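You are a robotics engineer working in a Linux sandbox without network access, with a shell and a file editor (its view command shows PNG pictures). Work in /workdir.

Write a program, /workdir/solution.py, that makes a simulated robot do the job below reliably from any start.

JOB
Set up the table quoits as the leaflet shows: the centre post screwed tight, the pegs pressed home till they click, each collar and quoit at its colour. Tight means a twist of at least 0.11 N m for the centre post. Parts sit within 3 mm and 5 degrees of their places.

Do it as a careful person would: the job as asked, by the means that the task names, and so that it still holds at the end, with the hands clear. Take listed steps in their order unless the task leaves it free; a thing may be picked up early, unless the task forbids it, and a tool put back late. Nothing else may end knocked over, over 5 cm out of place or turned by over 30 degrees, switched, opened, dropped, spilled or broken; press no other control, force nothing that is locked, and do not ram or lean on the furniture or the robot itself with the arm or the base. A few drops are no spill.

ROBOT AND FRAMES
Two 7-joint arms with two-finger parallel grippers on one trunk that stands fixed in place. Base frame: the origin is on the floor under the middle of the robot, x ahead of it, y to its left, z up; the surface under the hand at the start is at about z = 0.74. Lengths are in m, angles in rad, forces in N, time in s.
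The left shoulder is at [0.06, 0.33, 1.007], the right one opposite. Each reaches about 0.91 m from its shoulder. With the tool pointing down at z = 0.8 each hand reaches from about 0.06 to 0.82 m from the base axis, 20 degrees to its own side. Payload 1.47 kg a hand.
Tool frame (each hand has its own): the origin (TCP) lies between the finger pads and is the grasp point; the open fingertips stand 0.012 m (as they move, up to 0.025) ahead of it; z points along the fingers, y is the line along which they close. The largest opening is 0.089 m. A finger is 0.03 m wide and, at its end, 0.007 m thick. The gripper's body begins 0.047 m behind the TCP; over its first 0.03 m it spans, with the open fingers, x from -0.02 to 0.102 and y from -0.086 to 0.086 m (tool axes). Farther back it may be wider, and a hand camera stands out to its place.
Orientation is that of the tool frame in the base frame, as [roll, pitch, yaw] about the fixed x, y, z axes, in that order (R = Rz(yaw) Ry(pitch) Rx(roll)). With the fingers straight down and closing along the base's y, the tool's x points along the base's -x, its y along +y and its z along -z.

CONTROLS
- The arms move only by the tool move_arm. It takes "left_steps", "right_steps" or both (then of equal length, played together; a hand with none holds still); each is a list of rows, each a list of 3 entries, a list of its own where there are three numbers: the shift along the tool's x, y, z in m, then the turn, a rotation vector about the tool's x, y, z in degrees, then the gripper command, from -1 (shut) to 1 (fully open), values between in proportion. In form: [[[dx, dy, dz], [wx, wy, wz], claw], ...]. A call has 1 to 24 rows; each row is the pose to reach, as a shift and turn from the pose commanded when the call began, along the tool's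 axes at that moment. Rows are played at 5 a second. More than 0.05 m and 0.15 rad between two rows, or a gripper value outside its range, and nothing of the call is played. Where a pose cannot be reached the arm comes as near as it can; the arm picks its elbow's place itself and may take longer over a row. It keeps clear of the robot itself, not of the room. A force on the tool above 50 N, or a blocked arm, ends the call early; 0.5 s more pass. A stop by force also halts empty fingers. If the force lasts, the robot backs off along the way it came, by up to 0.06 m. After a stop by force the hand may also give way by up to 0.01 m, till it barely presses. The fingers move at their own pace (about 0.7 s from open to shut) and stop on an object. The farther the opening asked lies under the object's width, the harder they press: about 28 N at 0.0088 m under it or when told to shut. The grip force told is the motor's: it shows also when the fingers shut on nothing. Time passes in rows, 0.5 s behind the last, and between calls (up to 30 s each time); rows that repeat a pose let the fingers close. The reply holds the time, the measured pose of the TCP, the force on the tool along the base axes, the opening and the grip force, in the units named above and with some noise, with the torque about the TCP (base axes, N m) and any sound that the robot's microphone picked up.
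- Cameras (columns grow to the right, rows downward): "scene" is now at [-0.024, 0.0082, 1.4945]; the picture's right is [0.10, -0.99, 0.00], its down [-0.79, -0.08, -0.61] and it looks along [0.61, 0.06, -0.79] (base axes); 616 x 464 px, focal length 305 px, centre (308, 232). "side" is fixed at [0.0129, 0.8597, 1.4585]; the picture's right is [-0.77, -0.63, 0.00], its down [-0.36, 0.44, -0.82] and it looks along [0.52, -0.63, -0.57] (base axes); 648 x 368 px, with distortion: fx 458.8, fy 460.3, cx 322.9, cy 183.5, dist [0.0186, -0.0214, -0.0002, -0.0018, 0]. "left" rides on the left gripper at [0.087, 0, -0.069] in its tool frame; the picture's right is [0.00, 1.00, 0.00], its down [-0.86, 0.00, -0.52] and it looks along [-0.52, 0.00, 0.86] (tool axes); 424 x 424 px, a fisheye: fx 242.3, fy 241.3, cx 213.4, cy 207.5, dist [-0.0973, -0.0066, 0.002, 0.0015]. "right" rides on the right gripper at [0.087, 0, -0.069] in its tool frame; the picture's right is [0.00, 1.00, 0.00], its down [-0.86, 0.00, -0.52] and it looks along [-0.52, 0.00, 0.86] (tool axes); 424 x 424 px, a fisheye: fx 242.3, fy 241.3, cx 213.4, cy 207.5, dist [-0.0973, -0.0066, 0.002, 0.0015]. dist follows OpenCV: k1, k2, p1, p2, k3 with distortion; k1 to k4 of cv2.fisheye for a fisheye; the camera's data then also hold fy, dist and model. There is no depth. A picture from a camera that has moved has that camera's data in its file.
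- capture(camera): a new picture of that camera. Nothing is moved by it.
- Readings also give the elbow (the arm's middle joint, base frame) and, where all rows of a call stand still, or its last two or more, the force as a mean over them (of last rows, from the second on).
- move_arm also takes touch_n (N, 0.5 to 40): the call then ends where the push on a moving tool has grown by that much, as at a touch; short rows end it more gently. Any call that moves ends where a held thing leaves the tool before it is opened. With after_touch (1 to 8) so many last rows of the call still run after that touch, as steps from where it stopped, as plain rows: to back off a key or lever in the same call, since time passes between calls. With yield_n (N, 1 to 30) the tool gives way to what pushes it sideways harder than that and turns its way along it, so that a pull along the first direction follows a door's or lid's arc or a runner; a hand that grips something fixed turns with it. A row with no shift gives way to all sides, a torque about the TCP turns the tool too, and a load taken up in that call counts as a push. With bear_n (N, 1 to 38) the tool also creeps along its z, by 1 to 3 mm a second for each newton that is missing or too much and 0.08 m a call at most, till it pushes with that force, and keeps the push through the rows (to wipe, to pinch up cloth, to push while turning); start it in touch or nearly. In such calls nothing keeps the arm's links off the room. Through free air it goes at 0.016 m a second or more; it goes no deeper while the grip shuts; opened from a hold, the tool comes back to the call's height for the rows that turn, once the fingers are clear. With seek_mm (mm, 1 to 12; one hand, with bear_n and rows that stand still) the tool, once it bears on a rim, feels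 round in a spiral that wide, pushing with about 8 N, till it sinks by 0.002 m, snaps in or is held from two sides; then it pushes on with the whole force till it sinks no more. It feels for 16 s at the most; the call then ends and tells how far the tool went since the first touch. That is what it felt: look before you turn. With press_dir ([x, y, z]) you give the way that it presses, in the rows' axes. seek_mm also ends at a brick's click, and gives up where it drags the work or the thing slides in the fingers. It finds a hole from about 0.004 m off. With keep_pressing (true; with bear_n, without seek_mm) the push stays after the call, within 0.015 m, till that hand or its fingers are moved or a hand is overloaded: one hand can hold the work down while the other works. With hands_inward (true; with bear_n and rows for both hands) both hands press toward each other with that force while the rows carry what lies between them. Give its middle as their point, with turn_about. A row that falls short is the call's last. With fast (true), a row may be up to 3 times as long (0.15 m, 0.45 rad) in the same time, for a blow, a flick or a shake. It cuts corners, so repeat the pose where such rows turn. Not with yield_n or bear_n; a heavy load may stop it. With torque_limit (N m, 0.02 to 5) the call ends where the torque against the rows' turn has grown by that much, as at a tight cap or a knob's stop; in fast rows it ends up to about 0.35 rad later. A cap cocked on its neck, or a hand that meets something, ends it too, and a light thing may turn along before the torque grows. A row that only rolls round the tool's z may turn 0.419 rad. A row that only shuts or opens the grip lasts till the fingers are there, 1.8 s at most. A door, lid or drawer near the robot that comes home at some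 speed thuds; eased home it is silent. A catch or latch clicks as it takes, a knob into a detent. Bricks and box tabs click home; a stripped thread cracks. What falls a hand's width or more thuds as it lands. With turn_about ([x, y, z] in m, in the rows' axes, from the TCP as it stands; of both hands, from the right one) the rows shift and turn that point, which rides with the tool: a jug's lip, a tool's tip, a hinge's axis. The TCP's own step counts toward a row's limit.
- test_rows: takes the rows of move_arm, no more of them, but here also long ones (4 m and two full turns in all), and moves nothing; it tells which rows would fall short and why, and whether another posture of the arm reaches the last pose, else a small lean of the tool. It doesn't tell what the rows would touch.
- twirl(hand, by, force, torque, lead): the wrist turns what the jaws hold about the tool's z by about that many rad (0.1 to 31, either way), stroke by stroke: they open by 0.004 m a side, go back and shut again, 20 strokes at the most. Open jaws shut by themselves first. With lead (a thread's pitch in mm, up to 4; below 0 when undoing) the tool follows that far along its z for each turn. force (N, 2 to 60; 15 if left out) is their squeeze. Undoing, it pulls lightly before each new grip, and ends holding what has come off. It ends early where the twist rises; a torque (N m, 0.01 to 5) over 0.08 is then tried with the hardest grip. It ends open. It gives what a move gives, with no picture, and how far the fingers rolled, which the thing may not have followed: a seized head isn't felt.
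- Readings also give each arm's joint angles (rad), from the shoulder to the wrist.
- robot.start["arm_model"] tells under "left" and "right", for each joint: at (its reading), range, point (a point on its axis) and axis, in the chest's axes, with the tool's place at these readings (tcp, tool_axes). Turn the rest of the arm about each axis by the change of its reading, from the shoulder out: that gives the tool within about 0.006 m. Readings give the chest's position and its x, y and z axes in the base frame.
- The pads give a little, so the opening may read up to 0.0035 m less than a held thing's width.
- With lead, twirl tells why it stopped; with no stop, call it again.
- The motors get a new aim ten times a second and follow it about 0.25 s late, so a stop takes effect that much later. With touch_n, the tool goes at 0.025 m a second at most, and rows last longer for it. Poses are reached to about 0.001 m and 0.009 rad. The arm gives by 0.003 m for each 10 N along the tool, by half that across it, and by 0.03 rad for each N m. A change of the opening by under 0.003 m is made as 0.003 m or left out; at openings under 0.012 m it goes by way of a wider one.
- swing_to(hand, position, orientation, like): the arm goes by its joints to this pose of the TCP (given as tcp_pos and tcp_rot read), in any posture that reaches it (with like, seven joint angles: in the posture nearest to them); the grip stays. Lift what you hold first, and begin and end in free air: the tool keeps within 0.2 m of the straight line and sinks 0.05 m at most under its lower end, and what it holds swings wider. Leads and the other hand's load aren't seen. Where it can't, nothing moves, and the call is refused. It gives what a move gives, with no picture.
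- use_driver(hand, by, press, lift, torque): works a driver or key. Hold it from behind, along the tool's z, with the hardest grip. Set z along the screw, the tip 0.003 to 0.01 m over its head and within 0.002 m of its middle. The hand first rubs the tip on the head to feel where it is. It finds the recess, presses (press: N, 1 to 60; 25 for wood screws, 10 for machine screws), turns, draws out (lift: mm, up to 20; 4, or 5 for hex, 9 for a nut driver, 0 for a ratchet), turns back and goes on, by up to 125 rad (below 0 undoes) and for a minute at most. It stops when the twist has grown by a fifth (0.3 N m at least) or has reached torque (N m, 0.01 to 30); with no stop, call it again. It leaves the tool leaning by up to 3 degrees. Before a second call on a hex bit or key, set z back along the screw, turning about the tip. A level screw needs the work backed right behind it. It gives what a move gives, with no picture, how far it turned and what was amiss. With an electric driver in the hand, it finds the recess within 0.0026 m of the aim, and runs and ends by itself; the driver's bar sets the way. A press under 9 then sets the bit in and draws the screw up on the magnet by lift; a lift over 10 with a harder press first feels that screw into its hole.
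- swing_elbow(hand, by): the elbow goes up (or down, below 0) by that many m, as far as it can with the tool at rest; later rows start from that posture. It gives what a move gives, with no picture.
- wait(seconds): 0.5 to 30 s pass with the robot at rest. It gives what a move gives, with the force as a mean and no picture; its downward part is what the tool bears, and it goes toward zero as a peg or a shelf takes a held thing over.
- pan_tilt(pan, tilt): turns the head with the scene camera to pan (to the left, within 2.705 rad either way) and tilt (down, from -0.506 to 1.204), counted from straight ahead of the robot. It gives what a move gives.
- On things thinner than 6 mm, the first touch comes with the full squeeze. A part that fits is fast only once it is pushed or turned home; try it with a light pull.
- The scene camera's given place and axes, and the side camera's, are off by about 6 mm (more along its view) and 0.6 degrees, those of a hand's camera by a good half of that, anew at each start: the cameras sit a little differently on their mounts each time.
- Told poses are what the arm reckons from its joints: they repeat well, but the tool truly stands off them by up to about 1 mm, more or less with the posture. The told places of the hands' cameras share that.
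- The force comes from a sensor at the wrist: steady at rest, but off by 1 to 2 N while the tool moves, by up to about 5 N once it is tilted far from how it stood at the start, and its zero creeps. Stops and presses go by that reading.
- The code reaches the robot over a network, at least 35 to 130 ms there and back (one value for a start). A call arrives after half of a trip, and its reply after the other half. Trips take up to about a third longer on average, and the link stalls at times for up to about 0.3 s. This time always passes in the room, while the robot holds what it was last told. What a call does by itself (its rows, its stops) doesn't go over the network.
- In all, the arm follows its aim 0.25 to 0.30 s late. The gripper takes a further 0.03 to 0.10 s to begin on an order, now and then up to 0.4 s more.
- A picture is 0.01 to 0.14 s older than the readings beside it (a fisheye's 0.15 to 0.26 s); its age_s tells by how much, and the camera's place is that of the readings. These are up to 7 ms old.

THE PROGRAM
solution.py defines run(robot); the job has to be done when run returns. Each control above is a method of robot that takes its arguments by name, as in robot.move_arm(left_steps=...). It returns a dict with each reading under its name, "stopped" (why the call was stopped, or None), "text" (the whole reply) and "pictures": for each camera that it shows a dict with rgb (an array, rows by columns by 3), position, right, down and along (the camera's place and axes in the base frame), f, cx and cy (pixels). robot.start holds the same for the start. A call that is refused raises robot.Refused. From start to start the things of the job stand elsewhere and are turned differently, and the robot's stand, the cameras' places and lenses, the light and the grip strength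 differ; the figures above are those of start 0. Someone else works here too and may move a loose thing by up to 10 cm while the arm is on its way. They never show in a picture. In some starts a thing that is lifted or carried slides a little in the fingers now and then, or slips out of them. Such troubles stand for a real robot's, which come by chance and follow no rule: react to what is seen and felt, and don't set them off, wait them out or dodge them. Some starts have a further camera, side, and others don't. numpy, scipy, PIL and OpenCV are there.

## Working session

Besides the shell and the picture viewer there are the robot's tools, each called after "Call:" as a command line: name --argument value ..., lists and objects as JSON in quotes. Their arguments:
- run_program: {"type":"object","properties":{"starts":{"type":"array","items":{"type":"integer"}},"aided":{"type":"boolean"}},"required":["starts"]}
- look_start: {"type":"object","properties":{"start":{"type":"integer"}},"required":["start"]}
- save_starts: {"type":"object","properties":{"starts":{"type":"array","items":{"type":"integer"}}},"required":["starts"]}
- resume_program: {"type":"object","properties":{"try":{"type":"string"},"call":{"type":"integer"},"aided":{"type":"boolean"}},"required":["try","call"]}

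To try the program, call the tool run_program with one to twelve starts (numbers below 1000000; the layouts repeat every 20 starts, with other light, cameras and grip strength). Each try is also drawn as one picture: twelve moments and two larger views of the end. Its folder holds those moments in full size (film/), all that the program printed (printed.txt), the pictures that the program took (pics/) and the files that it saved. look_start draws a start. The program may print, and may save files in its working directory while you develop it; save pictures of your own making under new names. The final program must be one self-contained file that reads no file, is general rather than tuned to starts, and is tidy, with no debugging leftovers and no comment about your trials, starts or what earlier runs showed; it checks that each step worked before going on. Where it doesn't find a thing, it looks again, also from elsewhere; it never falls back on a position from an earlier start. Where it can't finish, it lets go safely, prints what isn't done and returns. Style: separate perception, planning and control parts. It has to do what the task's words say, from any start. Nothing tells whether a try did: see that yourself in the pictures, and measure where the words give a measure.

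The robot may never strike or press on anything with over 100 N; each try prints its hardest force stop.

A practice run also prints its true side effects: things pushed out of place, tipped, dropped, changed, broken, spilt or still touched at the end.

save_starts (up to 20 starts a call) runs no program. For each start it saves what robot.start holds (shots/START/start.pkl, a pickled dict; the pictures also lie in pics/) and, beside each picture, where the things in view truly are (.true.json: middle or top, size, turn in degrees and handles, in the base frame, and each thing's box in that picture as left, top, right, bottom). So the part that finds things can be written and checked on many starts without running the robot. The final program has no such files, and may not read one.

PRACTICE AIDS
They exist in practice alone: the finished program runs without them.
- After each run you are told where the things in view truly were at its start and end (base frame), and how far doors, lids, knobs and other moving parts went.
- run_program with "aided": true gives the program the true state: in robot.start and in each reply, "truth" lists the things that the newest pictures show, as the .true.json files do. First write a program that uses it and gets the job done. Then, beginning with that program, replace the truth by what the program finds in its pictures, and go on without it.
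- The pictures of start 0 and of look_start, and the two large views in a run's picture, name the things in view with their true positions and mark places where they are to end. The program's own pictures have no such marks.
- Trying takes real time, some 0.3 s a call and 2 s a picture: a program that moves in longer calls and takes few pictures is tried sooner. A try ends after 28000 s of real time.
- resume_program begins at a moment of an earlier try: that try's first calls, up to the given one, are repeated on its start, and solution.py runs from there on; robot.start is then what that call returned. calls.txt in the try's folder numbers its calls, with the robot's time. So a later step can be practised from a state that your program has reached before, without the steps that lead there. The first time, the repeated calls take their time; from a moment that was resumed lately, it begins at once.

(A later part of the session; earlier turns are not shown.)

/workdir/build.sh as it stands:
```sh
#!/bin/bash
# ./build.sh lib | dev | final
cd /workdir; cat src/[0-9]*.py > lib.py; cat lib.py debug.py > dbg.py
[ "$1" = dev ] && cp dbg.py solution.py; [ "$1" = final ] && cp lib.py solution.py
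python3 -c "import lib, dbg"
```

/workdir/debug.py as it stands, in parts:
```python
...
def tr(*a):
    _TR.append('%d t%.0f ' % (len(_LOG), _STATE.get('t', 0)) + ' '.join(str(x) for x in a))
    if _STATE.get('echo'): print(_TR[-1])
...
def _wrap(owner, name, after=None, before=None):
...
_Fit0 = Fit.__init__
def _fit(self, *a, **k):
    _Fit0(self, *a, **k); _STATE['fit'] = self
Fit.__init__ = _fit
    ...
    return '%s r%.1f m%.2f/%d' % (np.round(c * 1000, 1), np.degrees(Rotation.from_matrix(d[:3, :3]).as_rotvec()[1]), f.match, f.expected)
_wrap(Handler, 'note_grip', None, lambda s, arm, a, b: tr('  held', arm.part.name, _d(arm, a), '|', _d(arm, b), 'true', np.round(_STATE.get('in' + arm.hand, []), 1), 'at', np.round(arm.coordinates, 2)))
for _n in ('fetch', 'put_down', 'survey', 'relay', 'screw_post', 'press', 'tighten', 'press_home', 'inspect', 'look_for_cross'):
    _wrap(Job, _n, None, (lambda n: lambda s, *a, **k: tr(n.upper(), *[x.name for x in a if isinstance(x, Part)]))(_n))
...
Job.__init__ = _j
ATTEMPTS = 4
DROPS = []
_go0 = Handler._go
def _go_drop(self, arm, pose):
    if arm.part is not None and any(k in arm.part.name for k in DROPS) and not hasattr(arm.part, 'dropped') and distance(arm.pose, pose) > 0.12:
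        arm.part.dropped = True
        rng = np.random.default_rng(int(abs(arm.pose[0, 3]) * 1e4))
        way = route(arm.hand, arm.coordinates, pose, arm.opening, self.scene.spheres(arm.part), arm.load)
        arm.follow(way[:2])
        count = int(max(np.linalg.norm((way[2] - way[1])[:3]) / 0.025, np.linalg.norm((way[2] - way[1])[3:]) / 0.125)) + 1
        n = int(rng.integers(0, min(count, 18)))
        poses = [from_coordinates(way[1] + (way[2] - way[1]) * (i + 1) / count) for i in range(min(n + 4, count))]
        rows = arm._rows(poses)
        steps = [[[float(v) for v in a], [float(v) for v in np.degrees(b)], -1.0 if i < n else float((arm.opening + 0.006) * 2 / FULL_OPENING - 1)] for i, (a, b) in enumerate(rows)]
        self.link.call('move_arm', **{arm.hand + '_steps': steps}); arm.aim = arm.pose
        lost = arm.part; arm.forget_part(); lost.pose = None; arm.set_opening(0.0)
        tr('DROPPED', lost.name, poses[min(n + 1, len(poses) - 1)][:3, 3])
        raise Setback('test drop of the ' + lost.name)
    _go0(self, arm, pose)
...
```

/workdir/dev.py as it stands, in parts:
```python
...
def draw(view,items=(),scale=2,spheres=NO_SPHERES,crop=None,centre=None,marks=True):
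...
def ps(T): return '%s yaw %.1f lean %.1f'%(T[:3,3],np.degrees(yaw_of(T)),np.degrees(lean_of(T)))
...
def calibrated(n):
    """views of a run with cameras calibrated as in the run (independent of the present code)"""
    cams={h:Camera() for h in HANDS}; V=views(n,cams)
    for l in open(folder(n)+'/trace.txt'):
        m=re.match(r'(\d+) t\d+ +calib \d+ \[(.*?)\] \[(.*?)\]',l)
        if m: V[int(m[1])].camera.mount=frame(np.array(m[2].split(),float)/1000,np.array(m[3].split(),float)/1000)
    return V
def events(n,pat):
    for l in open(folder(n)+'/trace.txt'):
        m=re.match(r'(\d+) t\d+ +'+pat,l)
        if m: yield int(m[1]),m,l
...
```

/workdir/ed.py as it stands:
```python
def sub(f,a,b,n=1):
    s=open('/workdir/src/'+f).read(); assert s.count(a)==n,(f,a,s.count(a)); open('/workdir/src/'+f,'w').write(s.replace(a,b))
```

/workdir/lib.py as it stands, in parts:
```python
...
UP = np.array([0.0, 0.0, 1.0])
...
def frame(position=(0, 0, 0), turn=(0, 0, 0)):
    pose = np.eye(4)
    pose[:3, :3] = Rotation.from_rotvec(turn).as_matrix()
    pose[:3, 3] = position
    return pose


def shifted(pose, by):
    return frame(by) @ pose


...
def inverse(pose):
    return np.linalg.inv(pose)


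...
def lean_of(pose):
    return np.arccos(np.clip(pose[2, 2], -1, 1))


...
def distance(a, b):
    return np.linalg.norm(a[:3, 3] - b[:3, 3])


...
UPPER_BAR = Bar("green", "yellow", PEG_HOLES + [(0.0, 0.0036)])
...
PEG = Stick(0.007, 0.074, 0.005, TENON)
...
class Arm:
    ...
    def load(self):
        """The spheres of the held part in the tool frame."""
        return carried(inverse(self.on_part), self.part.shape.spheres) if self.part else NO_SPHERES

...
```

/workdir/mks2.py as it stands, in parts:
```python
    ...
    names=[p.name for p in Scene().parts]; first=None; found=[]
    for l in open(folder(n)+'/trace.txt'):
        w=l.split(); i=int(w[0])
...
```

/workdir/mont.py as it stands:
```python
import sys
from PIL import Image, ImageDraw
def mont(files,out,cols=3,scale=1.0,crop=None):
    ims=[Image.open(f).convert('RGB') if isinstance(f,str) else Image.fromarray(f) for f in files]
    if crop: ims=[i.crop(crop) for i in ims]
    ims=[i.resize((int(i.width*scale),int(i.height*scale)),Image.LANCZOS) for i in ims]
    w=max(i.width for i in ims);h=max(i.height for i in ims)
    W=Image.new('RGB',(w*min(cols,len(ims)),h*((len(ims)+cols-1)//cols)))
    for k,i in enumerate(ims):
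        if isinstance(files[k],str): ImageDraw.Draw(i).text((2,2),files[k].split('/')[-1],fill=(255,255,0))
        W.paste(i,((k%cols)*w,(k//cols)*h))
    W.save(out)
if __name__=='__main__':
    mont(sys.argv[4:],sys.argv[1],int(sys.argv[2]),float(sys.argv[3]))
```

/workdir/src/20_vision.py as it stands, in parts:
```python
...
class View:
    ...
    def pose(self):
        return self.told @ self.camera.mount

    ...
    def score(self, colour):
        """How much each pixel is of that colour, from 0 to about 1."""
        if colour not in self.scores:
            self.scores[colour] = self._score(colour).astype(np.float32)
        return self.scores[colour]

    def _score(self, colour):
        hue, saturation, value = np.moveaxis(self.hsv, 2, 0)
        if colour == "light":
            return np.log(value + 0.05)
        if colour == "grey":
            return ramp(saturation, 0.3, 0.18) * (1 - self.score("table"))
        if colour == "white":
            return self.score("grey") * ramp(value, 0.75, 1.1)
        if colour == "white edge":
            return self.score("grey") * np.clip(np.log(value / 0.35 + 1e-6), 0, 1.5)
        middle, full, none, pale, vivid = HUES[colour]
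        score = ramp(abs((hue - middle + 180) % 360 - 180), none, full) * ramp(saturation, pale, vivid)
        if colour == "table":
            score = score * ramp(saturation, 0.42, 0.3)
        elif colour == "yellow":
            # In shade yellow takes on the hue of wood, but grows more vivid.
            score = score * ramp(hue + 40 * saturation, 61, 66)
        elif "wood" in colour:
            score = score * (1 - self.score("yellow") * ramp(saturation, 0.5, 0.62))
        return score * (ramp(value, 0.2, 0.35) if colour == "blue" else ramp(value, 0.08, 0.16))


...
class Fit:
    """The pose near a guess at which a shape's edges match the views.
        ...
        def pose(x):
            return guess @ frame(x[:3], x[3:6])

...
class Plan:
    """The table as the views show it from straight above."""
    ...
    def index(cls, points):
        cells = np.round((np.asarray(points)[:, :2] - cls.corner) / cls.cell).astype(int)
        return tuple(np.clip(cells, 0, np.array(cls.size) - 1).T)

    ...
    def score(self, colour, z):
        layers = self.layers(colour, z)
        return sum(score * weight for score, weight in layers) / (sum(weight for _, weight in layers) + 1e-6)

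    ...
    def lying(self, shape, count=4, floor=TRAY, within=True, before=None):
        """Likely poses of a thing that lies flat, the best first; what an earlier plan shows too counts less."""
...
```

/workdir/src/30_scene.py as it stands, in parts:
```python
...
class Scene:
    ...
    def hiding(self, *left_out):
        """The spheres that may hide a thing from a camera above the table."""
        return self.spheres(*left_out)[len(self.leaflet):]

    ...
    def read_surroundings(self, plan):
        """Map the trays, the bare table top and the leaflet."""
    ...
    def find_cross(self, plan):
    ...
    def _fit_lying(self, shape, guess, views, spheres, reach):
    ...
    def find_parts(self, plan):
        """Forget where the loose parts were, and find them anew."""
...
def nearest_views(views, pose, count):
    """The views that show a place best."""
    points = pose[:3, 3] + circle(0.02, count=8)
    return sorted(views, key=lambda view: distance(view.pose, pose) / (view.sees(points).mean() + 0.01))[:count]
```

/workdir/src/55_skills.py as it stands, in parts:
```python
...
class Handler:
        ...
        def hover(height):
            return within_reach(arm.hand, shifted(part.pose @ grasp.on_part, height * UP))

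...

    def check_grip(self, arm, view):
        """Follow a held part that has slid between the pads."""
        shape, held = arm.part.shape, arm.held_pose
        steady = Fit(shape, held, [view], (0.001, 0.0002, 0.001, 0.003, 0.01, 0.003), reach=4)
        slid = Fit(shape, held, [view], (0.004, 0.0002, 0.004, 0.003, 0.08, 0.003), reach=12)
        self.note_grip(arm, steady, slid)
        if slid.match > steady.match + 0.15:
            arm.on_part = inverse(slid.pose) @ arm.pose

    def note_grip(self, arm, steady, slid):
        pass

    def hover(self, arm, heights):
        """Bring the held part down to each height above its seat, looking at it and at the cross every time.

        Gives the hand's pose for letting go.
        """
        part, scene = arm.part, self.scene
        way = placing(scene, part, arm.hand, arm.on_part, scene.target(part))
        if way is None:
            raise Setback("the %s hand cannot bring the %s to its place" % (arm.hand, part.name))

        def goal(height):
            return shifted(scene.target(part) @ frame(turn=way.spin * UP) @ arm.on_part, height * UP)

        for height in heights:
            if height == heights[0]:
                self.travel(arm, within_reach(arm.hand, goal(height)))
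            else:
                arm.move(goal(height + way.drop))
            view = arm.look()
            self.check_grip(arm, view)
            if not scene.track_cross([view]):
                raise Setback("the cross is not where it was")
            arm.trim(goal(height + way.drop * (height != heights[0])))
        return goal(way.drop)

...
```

View /tmp/m.png

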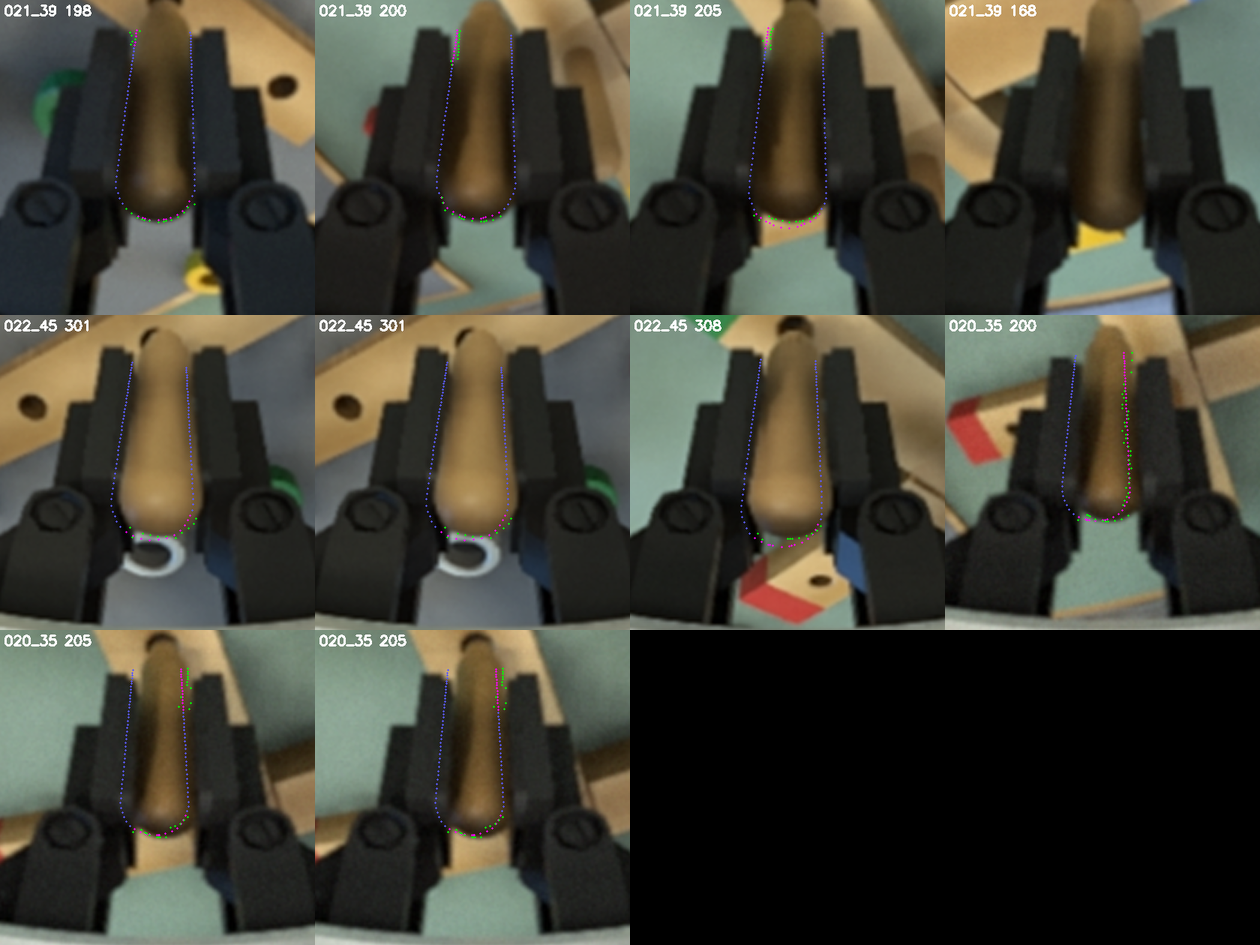

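```bash
cd /workdir; grep -H "seek_mm" runs/02[0-2]_*/trace.txt | sed 's/runs\///; s/\/trace.txt//; s/  */ /g; s/start//' | wc -l; python3 - <<'EOF'
import pickle,glob,collections
for f in sorted(glob.glob('/workdir/runs/02[0-2]_*/log.pkl')):
    log=pickle.load(open(f,'rb'))[1]
    for i,(n,k,r) in enumerate(log,1):
        if 'seek_mm' in k and not isinstance(r,str):
            h='left' if 'left_steps' in k else 'right'
            print(f[14:25],i,k['seek_mm'],log[i-2][2][h+'_tcp_pos'][2],r[h+'_tcp_pos'][2],r[h+'_gripper_width'],[l for l in r['text'].split('\n') if not l.startswith(('t:','left_','right_','chest','head'))])
EOF
```

```text
4
020_start34 232 4 0.8171 0.8107 0.014 ["left joints allow a turn about the tool's z of: [3.491, -3.142]", 'the left tool went since the first touch: [-0.0003, 0.0024, -0.0053]']
020_start35 85 4 0.8417 0.8322 0.018 ["left joints allow a turn about the tool's z of: [3.491, -3.316]", 'the left tool went since the first touch: [0.0011, 0.0003, -0.0016]']
020_start35 207 4 0.82 0.8119 0.0141 ["left joints allow a turn about the tool's z of: [3.491, -3.142]", 'the left tool went since the first touch: [0.0008, 0.0012, -0.0044]']
022_start45 66 4 0.7735 0.7663 0.036 ["left joints allow a turn about the tool's z of: [4.189, -3.316]", 'the left tool went since the first touch: [0.0001, 0.0016, -0.0002]']
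```

```bash
cd /workdir; cat > /tmp/j.py <<'EOF'
import sys; sys.path.insert(0,'/workdir')
from dev import *
out=[]
for n in sys.argv[2:]:
    V=calibrated(n); S=Scene()
    for c,m,l in events(n,r'held (.*?) \['):
        if c not in V: continue
        v=V[c]; p=next(p for p in S.parts if p.name==m[1]); key={'upper bar':'upper cross'}.get(p.name,'peg' if p.shape is PEG else p.name)
        ts=[t for t in v.truth if key in t['name'] and np.linalg.norm(t['centre']-v.tool[:3,3])<.06]
        if not ts or ts[0]['tilt']>6: continue
        t=ts[0]; pose=frame(t['centre'])
        if p.shape is UPPER_BAR: continue
        yaw=np.arctan2(v.tool[1,1],v.tool[0,1])-np.pi/2; pose=frame(t['centre'],yaw*UP)
        pose[:3,3]-=v.tool[:3,1]*((pose[:3,3]-v.tool[:3,3])@v.tool[:3,1])
        row=[]
        for dz in (0,.003,.006):
            held=shifted(pose,dz*UP); stick=isinstance(p.shape,Stick)
            steady=Fit(p.shape,held,[v],(0.0007,0.0002,0.0005,0.003,0.01,0.003),reach=3)
            slid=Fit(p.shape,held,[v],(0.0007,0.0002,0.004,0.003,0.01 if stick else .05,0.003),reach=14)
            row+= [steady.match,slid.match,(slid.pose-held)[2,3]*1e3,np.degrees(lean_of(slid.pose))]
        out.append((type(p.shape).__name__ if p.shape is not PEG else 'Peg',n,c,row))
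pickle.dump(out,open(sys.argv[1],'wb'))
EOF
(python3 /tmp/j.py /tmp/a.pkl 021_36 021_37 021_38 020_35 022_45 2>&1 &  python3 /tmp/j.py /tmp/b.pkl 021_39 021_42 021_43 020_34 022_47 2>&1; wait); python3 - <<'EOF'
import pickle,numpy as np
np.set_printoptions(precision=2,suppress=True,linewidth=200)
D=pickle.load(open('/tmp/a.pkl','rb'))+pickle.load(open('/tmp/b.pkl','rb'))
for k in ('Stick','Peg','Collar','Quoit'):
    R=np.array([d[3] for d in D if d[0]==k]); print(k,len(R))
    for j,dz in enumerate((0,3,6)):
        a,b,z,l=R[:,4*j:4*j+4].T; pc=lambda x:np.percentile(x,(0,5,50,95,100))
        ad=(b>a+.1)&(b>.55)
        print('  dz',dz,'gain',pc(b-a),'err',pc(z+dz),'adopt %.2f'%ad.mean(),'err adopted',pc((z+dz)[ad])[[0,-1]] if ad.any() else '','lean',pc(l)[2:])
EOF
```

```text
Traceback (most recent call last):
  File "/tmp/j.py", line 8, in <module>
    v=V[c]; p=next(p for p in S.parts if p.name==m[1]); key={'upper bar':'upper cross'}.get(p.name,'peg' if p.shape is PEG else p.name)
              ~~~~^^^^^^^^^^^^^^^^^^^^^^^^^^^^^^^^^^^^
StopIteration
Traceback (most recent call last):
  File "/tmp/j.py", line 8, in <module>
    v=V[c]; p=next(p for p in S.parts if p.name==m[1]); key={'upper bar':'upper cross'}.get(p.name,'peg' if p.shape is PEG else p.name)
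              ~~~~^^^^^^^^^^^^^^^^^^^^^^^^^^^^^^^^^^^^
StopIterationTraceback (most recent call last):
  File "<stdin>", line 3, in <module>
FileNotFoundError: [Errno 2] No such file or directory: '/tmp/a.pkl'
```

```bash
cd /workdir; sed -i "s/r'held (.\*?) \\\\\['/r'held (\\\\S+ \\\\S+(?: red| blue| green| yellow)?) '/" /tmp/j.py; grep -n "events" /tmp/j.py; cat > /tmp/j2.py <<'EOF'
import pickle,numpy as np
np.set_printoptions(precision=2,suppress=True,linewidth=200)
D=pickle.load(open('/tmp/a.pkl','rb'))+pickle.load(open('/tmp/b.pkl','rb'))
for k in ('Stick','Peg','Collar','Quoit'):
    R=np.array([d[3] for d in D if d[0]==k]); print(k,len(R))
    for j,dz in enumerate((0,3,6)):
        a,b,z,l=R[:,4*j:4*j+4].T; pc=lambda x:np.percentile(x,(0,5,50,95,100))
        ad=(b>a+.1)&(b>.55)
        print('  dz',dz,'gain',pc(b-a),'err',pc(z+dz),'adopt %.2f'%ad.mean(),'err adopted',pc((z+dz)[ad])[[0,-1]] if ad.any() else '','lean',pc(l)[2:])
EOF
(python3 /tmp/j.py /tmp/a.pkl 021_36 021_37 021_38 022_44 022_45 2>&1 &  python3 /tmp/j.py /tmp/b.pkl 021_39 021_42 021_43 022_46 022_47 2>&1; wait); python3 /tmp/j2.py
```

```text
6:    for c,m,l in events(n,r'held (\S+ \S+(?: red| blue| green| yellow)?) '):
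Traceback (most recent call last):
  File "/tmp/j.py", line 8, in <module>
    v=V[c]; p=next(p for p in S.parts if p.name==m[1]); key={'upper bar':'upper cross'}.get(p.name,'peg' if p.shape is PEG else p.name)
              ~~~~^^^^^^^^^^^^^^^^^^^^^^^^^^^^^^^^^^^^
StopIteration
Traceback (most recent call last):
  File "/tmp/j.py", line 8, in <module>
    v=V[c]; p=next(p for p in S.parts if p.name==m[1]); key={'upper bar':'upper cross'}.get(p.name,'peg' if p.shape is PEG else p.name)
              ~~~~^^^^^^^^^^^^^^^^^^^^^^^^^^^^^^^^^^^^
StopIterationTraceback (most recent call last):
  File "/tmp/j2.py", line 3, in <module>
    D=pickle.load(open('/tmp/a.pkl','rb'))+pickle.load(open('/tmp/b.pkl','rb'))
                  ~~~~^^^^^^^^^^^^^^^^^^^
FileNotFoundError: [Errno 2] No such file or directory: '/tmp/a.pkl'
```

```bash
cd /workdir; python3 - <<'EOF'
s=open('/tmp/j.py').read()
s=s.replace("v=V[c]; p=next(p for p in S.parts if p.name==m[1]);","v=V[c]; p=next((p for p in S.parts if 'held '+p.name in l),None)\n        if p is None: continue\n       ")
open('/tmp/j.py','w').write(s)
EOF
(python3 /tmp/j.py /tmp/a.pkl 021_36 021_37 021_38 022_44 022_45 2>&1 &  python3 /tmp/j.py /tmp/b.pkl 021_39 021_42 021_43 022_46 022_47 2>&1; wait); python3 /tmp/j2.py
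```

```text
Stick 28
  dz 0 gain [-0.02 -0.02  0.    0.02  0.03] err [-1.44 -1.42 -0.47  0.4   0.68] adopt 0.00 err adopted  lean [0.25 0.47 0.62]
  dz 3 gain [0.05 0.06 0.13 0.2  0.23] err [-1.4  -1.36 -0.44  0.41  0.68] adopt 0.68 err adopted [-1.36  0.68] lean [0.27 0.48 0.64]
  dz 6 gain [-0.02 -0.02  0.22  0.32  0.37] err [-1.34 -1.17 -0.12  7.63  8.37] adopt 0.71 err adopted [-1.34  0.7 ] lean [0.3  0.61 0.79]
Peg 74
  dz 0 gain [-0.28 -0.09  0.    0.08  0.32] err [-2.42 -0.94  0.35  2.1   5.4 ] adopt 0.01 err adopted [1.17 1.17] lean [0.04 0.08 0.1 ]
  dz 3 gain [-0.28  0.    0.28  0.52  0.6 ] err [-2.33 -0.73  0.43  3.33  9.2 ] adopt 0.55 err adopted [-1.02  9.2 ] lean [0.05 0.08 0.1 ]
  dz 6 gain [-0.04  0.    0.42  0.6   0.72] err [-0.96 -0.51  0.55  9.31 10.05] adopt 0.68 err adopted [-0.96  9.22] lean [0.06 0.09 0.12]
Collar 61
  dz 0 gain [-0.06 -0.04  0.    0.02  0.09] err [-1.05 -0.78  0.6   1.42  1.78] adopt 0.00 err adopted  lean [1.11 3.14 3.46]
  dz 3 gain [-0.13 -0.03  0.05  0.33  0.62] err [-1.01 -0.64  0.67  1.43  1.92] adopt 0.18 err adopted [-0.64  0.96] lean [1.05 3.14 4.29]
  dz 6 gain [0.02 0.14 0.59 0.8  0.89] err [-0.88 -0.48  0.78  1.98  2.51] adopt 0.79 err adopted [-0.52  2.02] lean [1.05 3.06 4.67]
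Quoit 89
  dz 0 gain [-0.04 -0.02  0.    0.03  0.15] err [-1.34 -0.9   0.17  1.07  1.5 ] adopt 0.01 err adopted [1.04 1.04] lean [0.46 1.74 5.09]
  dz 3 gain [-0.02  0.    0.05  0.12  0.4 ] err [-1.29 -0.79  0.27  1.19  1.54] adopt 0.09 err adopted [-0.89  1.21] lean [0.44 1.6  5.22]
  dz 6 gain [0.08 0.18 0.37 0.86 0.93] err [-1.22 -0.72  0.33  1.31  1.58] adopt 0.93 err adopted [-1.22  1.58] lean [0.43 1.63 5.36]
```

```bash
cd /workdir; python3 - <<'EOF'
import sys; sys.path.insert(0,'/workdir')
from ed import sub
s=open('/workdir/src/55_skills.py').read()
a=s.index('    def check_grip('); b=s.index('    def hover(self, arm, heights)')
s=s[:a]+'''    def check_grip(self, arm, view):
        """Follow a held part that has sunk between the pads or swung about them."""
        shape, held = arm.part.shape, arm.held_pose
        swing = 0.01 if isinstance(shape, Stick) else 0.06
        steady = Fit(shape, held, [view], (0.0007, 0.0002, 0.0005, 0.003, 0.01, 0.003), reach=3)
        slid = Fit(shape, held, [view], (0.0007, 0.0002, 0.004, 0.003, swing, 0.003), reach=14)
        sunk = held[2, 3] - slid.pose[2, 3]
        if sunk > -0.0015 and slid.match > max(0.55, steady.match + (0.02 if sunk > 0.002 else 0.15)):
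            arm.on_part = inverse(slid.pose) @ arm.pose

'''+s[b:]
open('/workdir/src/55_skills.py','w').write(s)
d=open('/workdir/debug.py').read()
a=d.index("_wrap(Handler, 'note_grip'"); b=d.index("for _n in ('fetch'")
d=d[:a]+'''def _held(r, s, arm, v):
    a, b = _STATE['fits'][-2:]
    tr('  held' if arm.on_part is _STATE['on'] else '  ADOPTED', arm.part.name, '%.2f' % a.match, '|', np.round((b.pose - _STATE['hp'])[:3, 3] * 1000, 1), 'l%.1f m%.2f/%d' % (np.degrees(lean_of(b.pose)), b.match, b.expected), 'true', np.round(_STATE.get('in' + arm.hand, []), 1), 'at', np.round(arm.coordinates, 2))
_wrap(Handler, 'check_grip', _held, lambda s, arm, v: _STATE.update(on=arm.on_part, hp=arm.held_pose))
'''+d[b:]
d=d.replace("_Fit0(self, *a, **k); _STATE['fit'] = self","_Fit0(self, *a, **k); _STATE['fit'] = self; _STATE['fits'] = _STATE.get('fits', [])[-1:] + [self]")
d=d.replace("DROPS = []","DROPS = 0.3")
d=d.replace("""    if arm.part is not None and any(k in arm.part.name for k in DROPS) and not hasattr(arm.part, 'dropped') and distance(arm.pose, pose) > 0.12:
        arm.part.dropped = True
        rng = np.random.default_rng(int(abs(arm.pose[0, 3]) * 1e4))
""","""    if DROPS and arm.part is not None and not hasattr(arm.part, 'dropped') and distance(arm.pose, pose) > 0.12:
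        arm.part.dropped = True
        rng = np.random.default_rng(int(abs(arm.pose[0, 3]) * 1e4))
        if rng.random() > DROPS: return _go0(self, arm, pose)
""")
d=d.replace("ATTEMPTS = 4\n","ATTEMPTS = 5\n")
open('/workdir/debug.py','w').write(d)
EOF
./build.sh dev; python3 ev.py 02 2>&1 | cut -c1-200
```

```text
020_32 True leaf [ 0.767  -0.0485] 0.42 trays 0.142 10 12.2s ['upper bar [-1.   0.9  2.3] l4/0']
020_33 True leaf [ 0.8052 -0.2964] 0.17 trays 0.145 10 12.8s []
020_34 True leaf [ 0.8029 -0.2501] 0.21 trays 0.143 10 12.7s []
020_35 True leaf [ 0.7863 -0.214 ] 0.25 trays 0.140 10 12.8s []
021_36 True leaf [ 0.7869 -0.1739] 0.29 trays 0.142 10 12.4s ['white collar MISSING', 'white quoit [ 2.2 -1.4  0.5] l0/0']
021_37 True leaf [ 0.7828 -0.1683] 0.3 trays 0.143 10 12.8s []
021_38 True leaf [ 0.8051 -0.2893] 0.18 trays 0.140 10 12.5s ['upper bar [ 1.4  2.2 -0. ] l0/0']
021_39 True leaf [ 0.8264 -0.1811] 0.28 trays 0.141 10 12.5s []
021_42 True leaf [ 0.818  -0.0657] 0.4 trays 0.142 10 12.3s []
021_43 True leaf [ 0.8372 -0.1101] 0.35 trays 0.142 10 12.3s []
022_44 True leaf [ 0.7631 -0.1652] 0.3 trays 0.141 10 13.2s []
022_45 True leaf [ 0.822  -0.1245] 0.34 trays 0.141 10 12.9s ['white collar MISSING']
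022_46 True leaf [ 0.8023 -0.0988] 0.36 trays 0.142 10 12.9s ['yellow collar [ 0.1 -0.5  3.9] l3/0', 'red collar [ 0.3 -1.2  3.7] l1/0']
022_47 True leaf [ 0.8157 -0.0985] 0.36 trays 0.138 10 13.4s ['upper bar [-0.6  0.1  1.9] l12/0', 'centre post [0.8 2.9 0.3] l0/0']
023_48 True leaf [ 0.7606 -0.1659] 0.3 trays 0.144 10 12.3s []
023_49 True leaf [ 0.8003 -0.1566] 0.31 trays 0.146 10 12.8s []
023_50 True leaf [ 0.8772 -0.0926] 0.37 trays 0.145 10 13.1s []
023_51 True leaf [ 0.812  -0.1199] 0.35 trays 0.142 10 13.3s ['upper bar [-0.2  0.9  2.5] l1/0']
023_52 True leaf [ 0.7697 -0.0403] 0.43 trays 0.141 10 13.4s []
```

```bash
cd /workdir; grep -h "found white collar" runs/021_start36/trace.txt runs/022_start45/trace.txt | cut -c1-120 | head; cat > /tmp/k.py <<'EOF'
import sys; sys.path.insert(0,'/workdir')
from dev import *
ims=[]
for f in ('021_36','022_45'):
    vs,T,_=pickle.load(open('cache/%s.pkl'%f,'rb'))
    for v in vs: v.scores={}
    P=Plan(vs); S=Scene(); S.read_surroundings(P); S.find_cross(P); S.find_parts(P); p=S.collars[4]
    t=next(t for t in T if 'white collar' in t['name']); print(t['centre'],t['tilt'])
    for g in P.lying(p.shape):
        near=nearest_views(vs,g,2); ft=S._fit_lying(p.shape,g,near,S.hiding(p),9); print('  ',g[:3,3],ps(ft.pose),ft.match,ft.expected)
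    pose=frame(t['centre'])
    ims+=[draw(v,[(p.shape,pose)],6,crop=26) for v in nearest_views(vs,pose,4)]
mont(ims,'/tmp/m.png',4,1)
EOF
python3 /tmp/k.py
```

```text
43 t100   found white collar None
313 t557   found white collar [0.5398 0.3841 0.7545] y-0.0 l0.0
44 t102   found white collar None 
100 t228   found white collar [0.6136 0.4686 0.7545] y-0.0 l0.0 | err [-0.4 -0.4  0.5] y-90.0 T0
231 t484   found white collar [0.614  0.4686 0.7545] y0.0 l0.0 | err [ 0.  -0.4  0.5] y-90.0 T0
291 t596   found white collar [0.6142 0.4685 0.7545] y0.0 l0.0 | err [ 0.2 -0.5  0.5] y-90.0 T0
359 t717   found white collar [0.6139 0.469  0.7545] y0.0 l0.0 | err [-0.1 -0.   0.5] y-91.0 T0
375 t772   found white collar [0.6137 0.4689 0.7545] y0.0 l0.0 | err [-0.3 -0.1  0.5] y-91.0 T0
392 t830   found white collar [0.6139 0.4691 0.7545] y0.0 l0.0 | err [-0.1  0.1  0.5] y-91.0 T0
[0.54, 0.384, 0.754] 0
   [0.54   0.385  0.7525] [0.54   0.3844 0.7545] yaw -0.1 lean 0.0 0.5763888888888888 144
   [ 0.985  -0.17    0.7525] [ 0.9822 -0.162   0.7465] yaw 0.1 lean 0.0 0.13513513513513514 111
   [0.3975 0.6525 0.7525] [0.4085 0.6524 0.7465] yaw -0.3 lean 0.0 0.31313131313131315 99
   [ 0.6025 -0.2125  0.7525] [ 0.6004 -0.2069  0.7545] yaw -0.3 lean 0.0 0.22916666666666666 144
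[0.614, 0.469, 0.754] 0
   [0.435  0.6825 0.7525] [0.4343 0.6917 0.7465] yaw 0.3 lean 0.0 0.4027777777777778 72
   [0.615  0.47   0.7525] [0.6137 0.4687 0.7545] yaw -0.0 lean 0.0 0.5625 144
   [0.435  0.6375 0.7525] [0.4341 0.659  0.7649] yaw -0.4 lean 20.6 0.40540540540540543 74
   [ 0.6875 -0.1025  0.7525] [ 0.6891 -0.1028  0.7545] yaw 0.0 lean 0.0 0.1388888888888889 144
```

View /tmp/m.png

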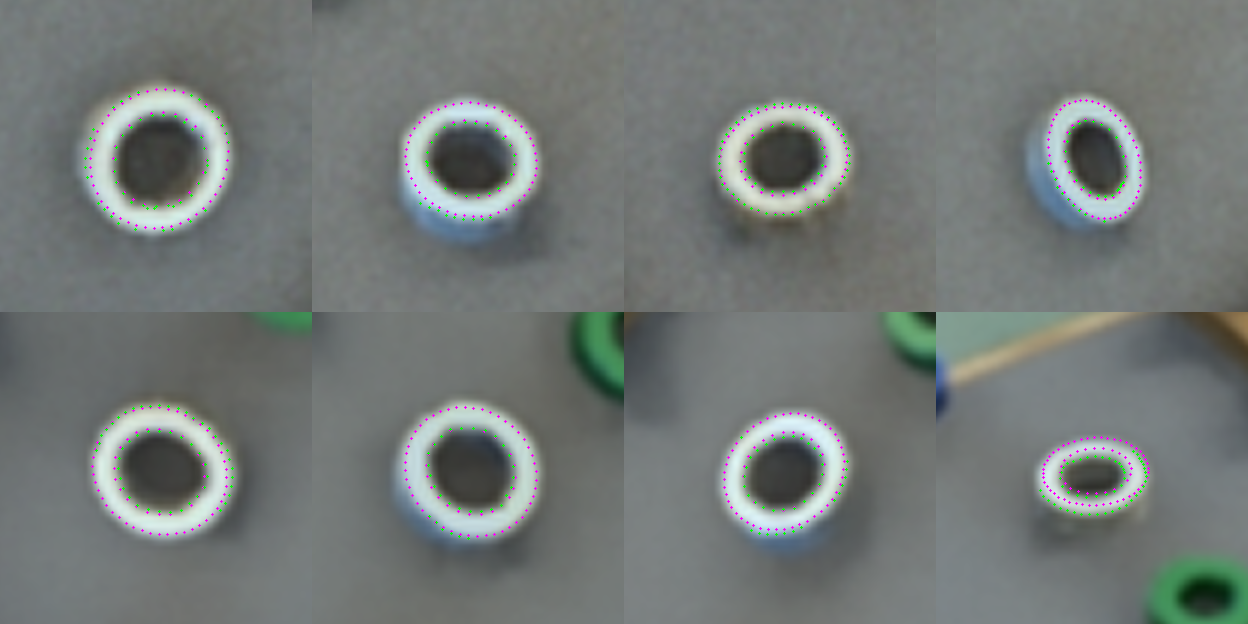

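```bash
cd /workdir; cat > /tmp/l.py <<'EOF'
import sys; sys.path.insert(0,'/workdir')
from dev import *
R={}
for f in sorted(glob.glob('cache/*'))[int(sys.argv[1])::2]:
    vs,T,_=pickle.load(open(f,'rb'))
    for v in vs: v.scores={}
    P=Plan(vs); S=Scene(); S.read_surroundings(P); S.find_cross(P)
    for p in S.collars+S.quoits+[S.upper]:
        t=[t for t in T if {'upper bar':'upper cross'}.get(p.name,p.name) in t['name']]
        if not t: continue
        G=P.lying(p.shape)
        for k in ((1,1.4,1.8) if 'white' in p.name else (1,)):
            for v in vs: v.scores['white edge']=(k*v._score('white edge')).astype(np.float32)
            tr_,fa=[0],[0]
            for g in G:
                ft=S._fit_lying(p.shape,g,nearest_views(vs,g,2),S.hiding(p),9); d=np.linalg.norm(ft.pose[:3,3]-t[0]['centre'])
                (tr_ if d<.008 else fa).append(ft.match)
            R.setdefault((p.name,k),[]).append((max(tr_),max(fa)))
pickle.dump(R,open('/tmp/r%s.pkl'%sys.argv[1],'wb'))
EOF
(python3 /tmp/l.py 0 & python3 /tmp/l.py 1; wait); python3 - <<'EOF'
import pickle,numpy as np
A,B=[pickle.load(open('/tmp/r%d.pkl'%i,'rb')) for i in (0,1)]
for k in A:
    r=np.array(A[k]+B[k]); print(k,'true',np.round(np.sort(r[:,0])[:4],2),'false',np.round(np.sort(r[:,1])[-4:],2))
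EOF
```

```text
('blue collar', 1) true [0.81 0.83 0.92 0.95] false [0.84 0.86 0.88 0.89]
('green collar', 1) true [0.85 1.   1.   1.  ] false [0.57 0.6  0.62 0.64]
('yellow collar', 1) true [0.92 0.96 0.97 0.98] false [0.49 0.51 0.51 0.55]
('red collar', 1) true [0.73 0.94 0.98 0.99] false [0.87 0.88 0.89 0.92]
('white collar', 1) true [0.56 0.58 0.92 0.95] false [0.5  0.53 0.58 0.59]
('white collar', 1.4) true [0.62 0.67 0.97 0.97] false [0.48 0.49 0.58 0.59]
('white collar', 1.8) true [0.68 0.69 0.99 1.  ] false [0.49 0.53 0.59 0.6 ]
('blue quoit', 1) true [0.93 0.93 0.98 0.99] false [0.16 0.18 0.2  0.2 ]
('green quoit', 1) true [0.86 0.95 0.98 0.98] false [0.13 0.17 0.17 0.19]
('yellow quoit', 1) true [1. 1. 1. 1.] false [0.16 0.17 0.18 0.23]
('red quoit', 1) true [0.93 0.94 0.94 0.96] false [0.   0.   0.07 0.18]
('white quoit', 1) true [0.89 0.91 0.92 0.94] false [0.62 0.64 0.72 0.83]
('white quoit', 1.4) true [0.92 0.93 0.94 0.94] false [0.68 0.68 0.7  0.86]
('white quoit', 1.8) true [0.92 0.94 0.94 0.96] false [0.69 0.74 0.74 0.84]
('upper bar', 1) true [0.66 0.84 0.84 0.87] false [0.6  0.6  0.6  0.72]
```

```bash
cd /workdir; python3 - <<'EOF'
import sys; sys.path.insert(0,'/workdir')
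from ed import sub
sub('20_vision.py','return self.score("grey") * np.clip(np.log(value / 0.35 + 1e-6), 0, 1.5)','return 1.7 * self.score("grey") * np.clip(np.log(value / 0.35 + 1e-6), 0, 1.5)')
EOF
./build.sh lib; cat > /tmp/l2.py <<'EOF'
import sys; sys.path.insert(0,'/workdir')
from dev import *
ims=[]
for f in sorted(glob.glob('cache/*'))[int(sys.argv[1])::2]:
    vs,T,_=pickle.load(open(f,'rb'))
    for v in vs: v.scores={}
    P=Plan(vs); S=Scene(); S.read_surroundings(P); S.find_cross(P)
    for p in [S.collars[0],S.collars[3],S.collars[4],S.quoits[4],S.upper]:
        t=[t for t in T if {'upper bar':'upper cross'}.get(p.name,p.name) in t['name']]
        if not t: continue
        for k,g in enumerate(P.lying(p.shape)):
            near=nearest_views(vs,g,2); ft=S._fit_lying(p.shape,g,near,S.hiding(p),9); d=np.linalg.norm(ft.pose[:3,3]-t[0]['centre'])
            if d>.008 and ft.match>.68 or d<.008 and ft.match<.78 and (k==0 or 'white' in p.name):
                r=26 if 'collar' in p.name else 52 if 'quoit' in p.name else 104
                im=draw(near[0],[(p.shape,ft.pose)],104//r,S.hiding(p),crop=r); cv2.putText(im,'%s %s'%(f[6:12],p.name[:9]),(2,12),0,.45,(255,255,0)); cv2.putText(im,'%s k%d %.2f/%.2f n%d'%('TF'[int(d>.008)],k,ft.match,ft.merit,ft.expected),(2,200),0,.45,(255,255,0)); ims.append(im)
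pickle.dump(ims,open('/tmp/r%s.pkl'%sys.argv[1],'wb'))
EOF
(python3 /tmp/l2.py 0 & python3 /tmp/l2.py 1; wait); python3 - <<'EOF'
import pickle,sys; sys.path.insert(0,'/workdir')
from mont import mont
A,B=[pickle.load(open('/tmp/r%d.pkl'%i,'rb')) for i in (0,1)]
print(len(A+B)); mont((A+B)[:36],'/tmp/m.png',6,1)
EOF
```

```text
44
```

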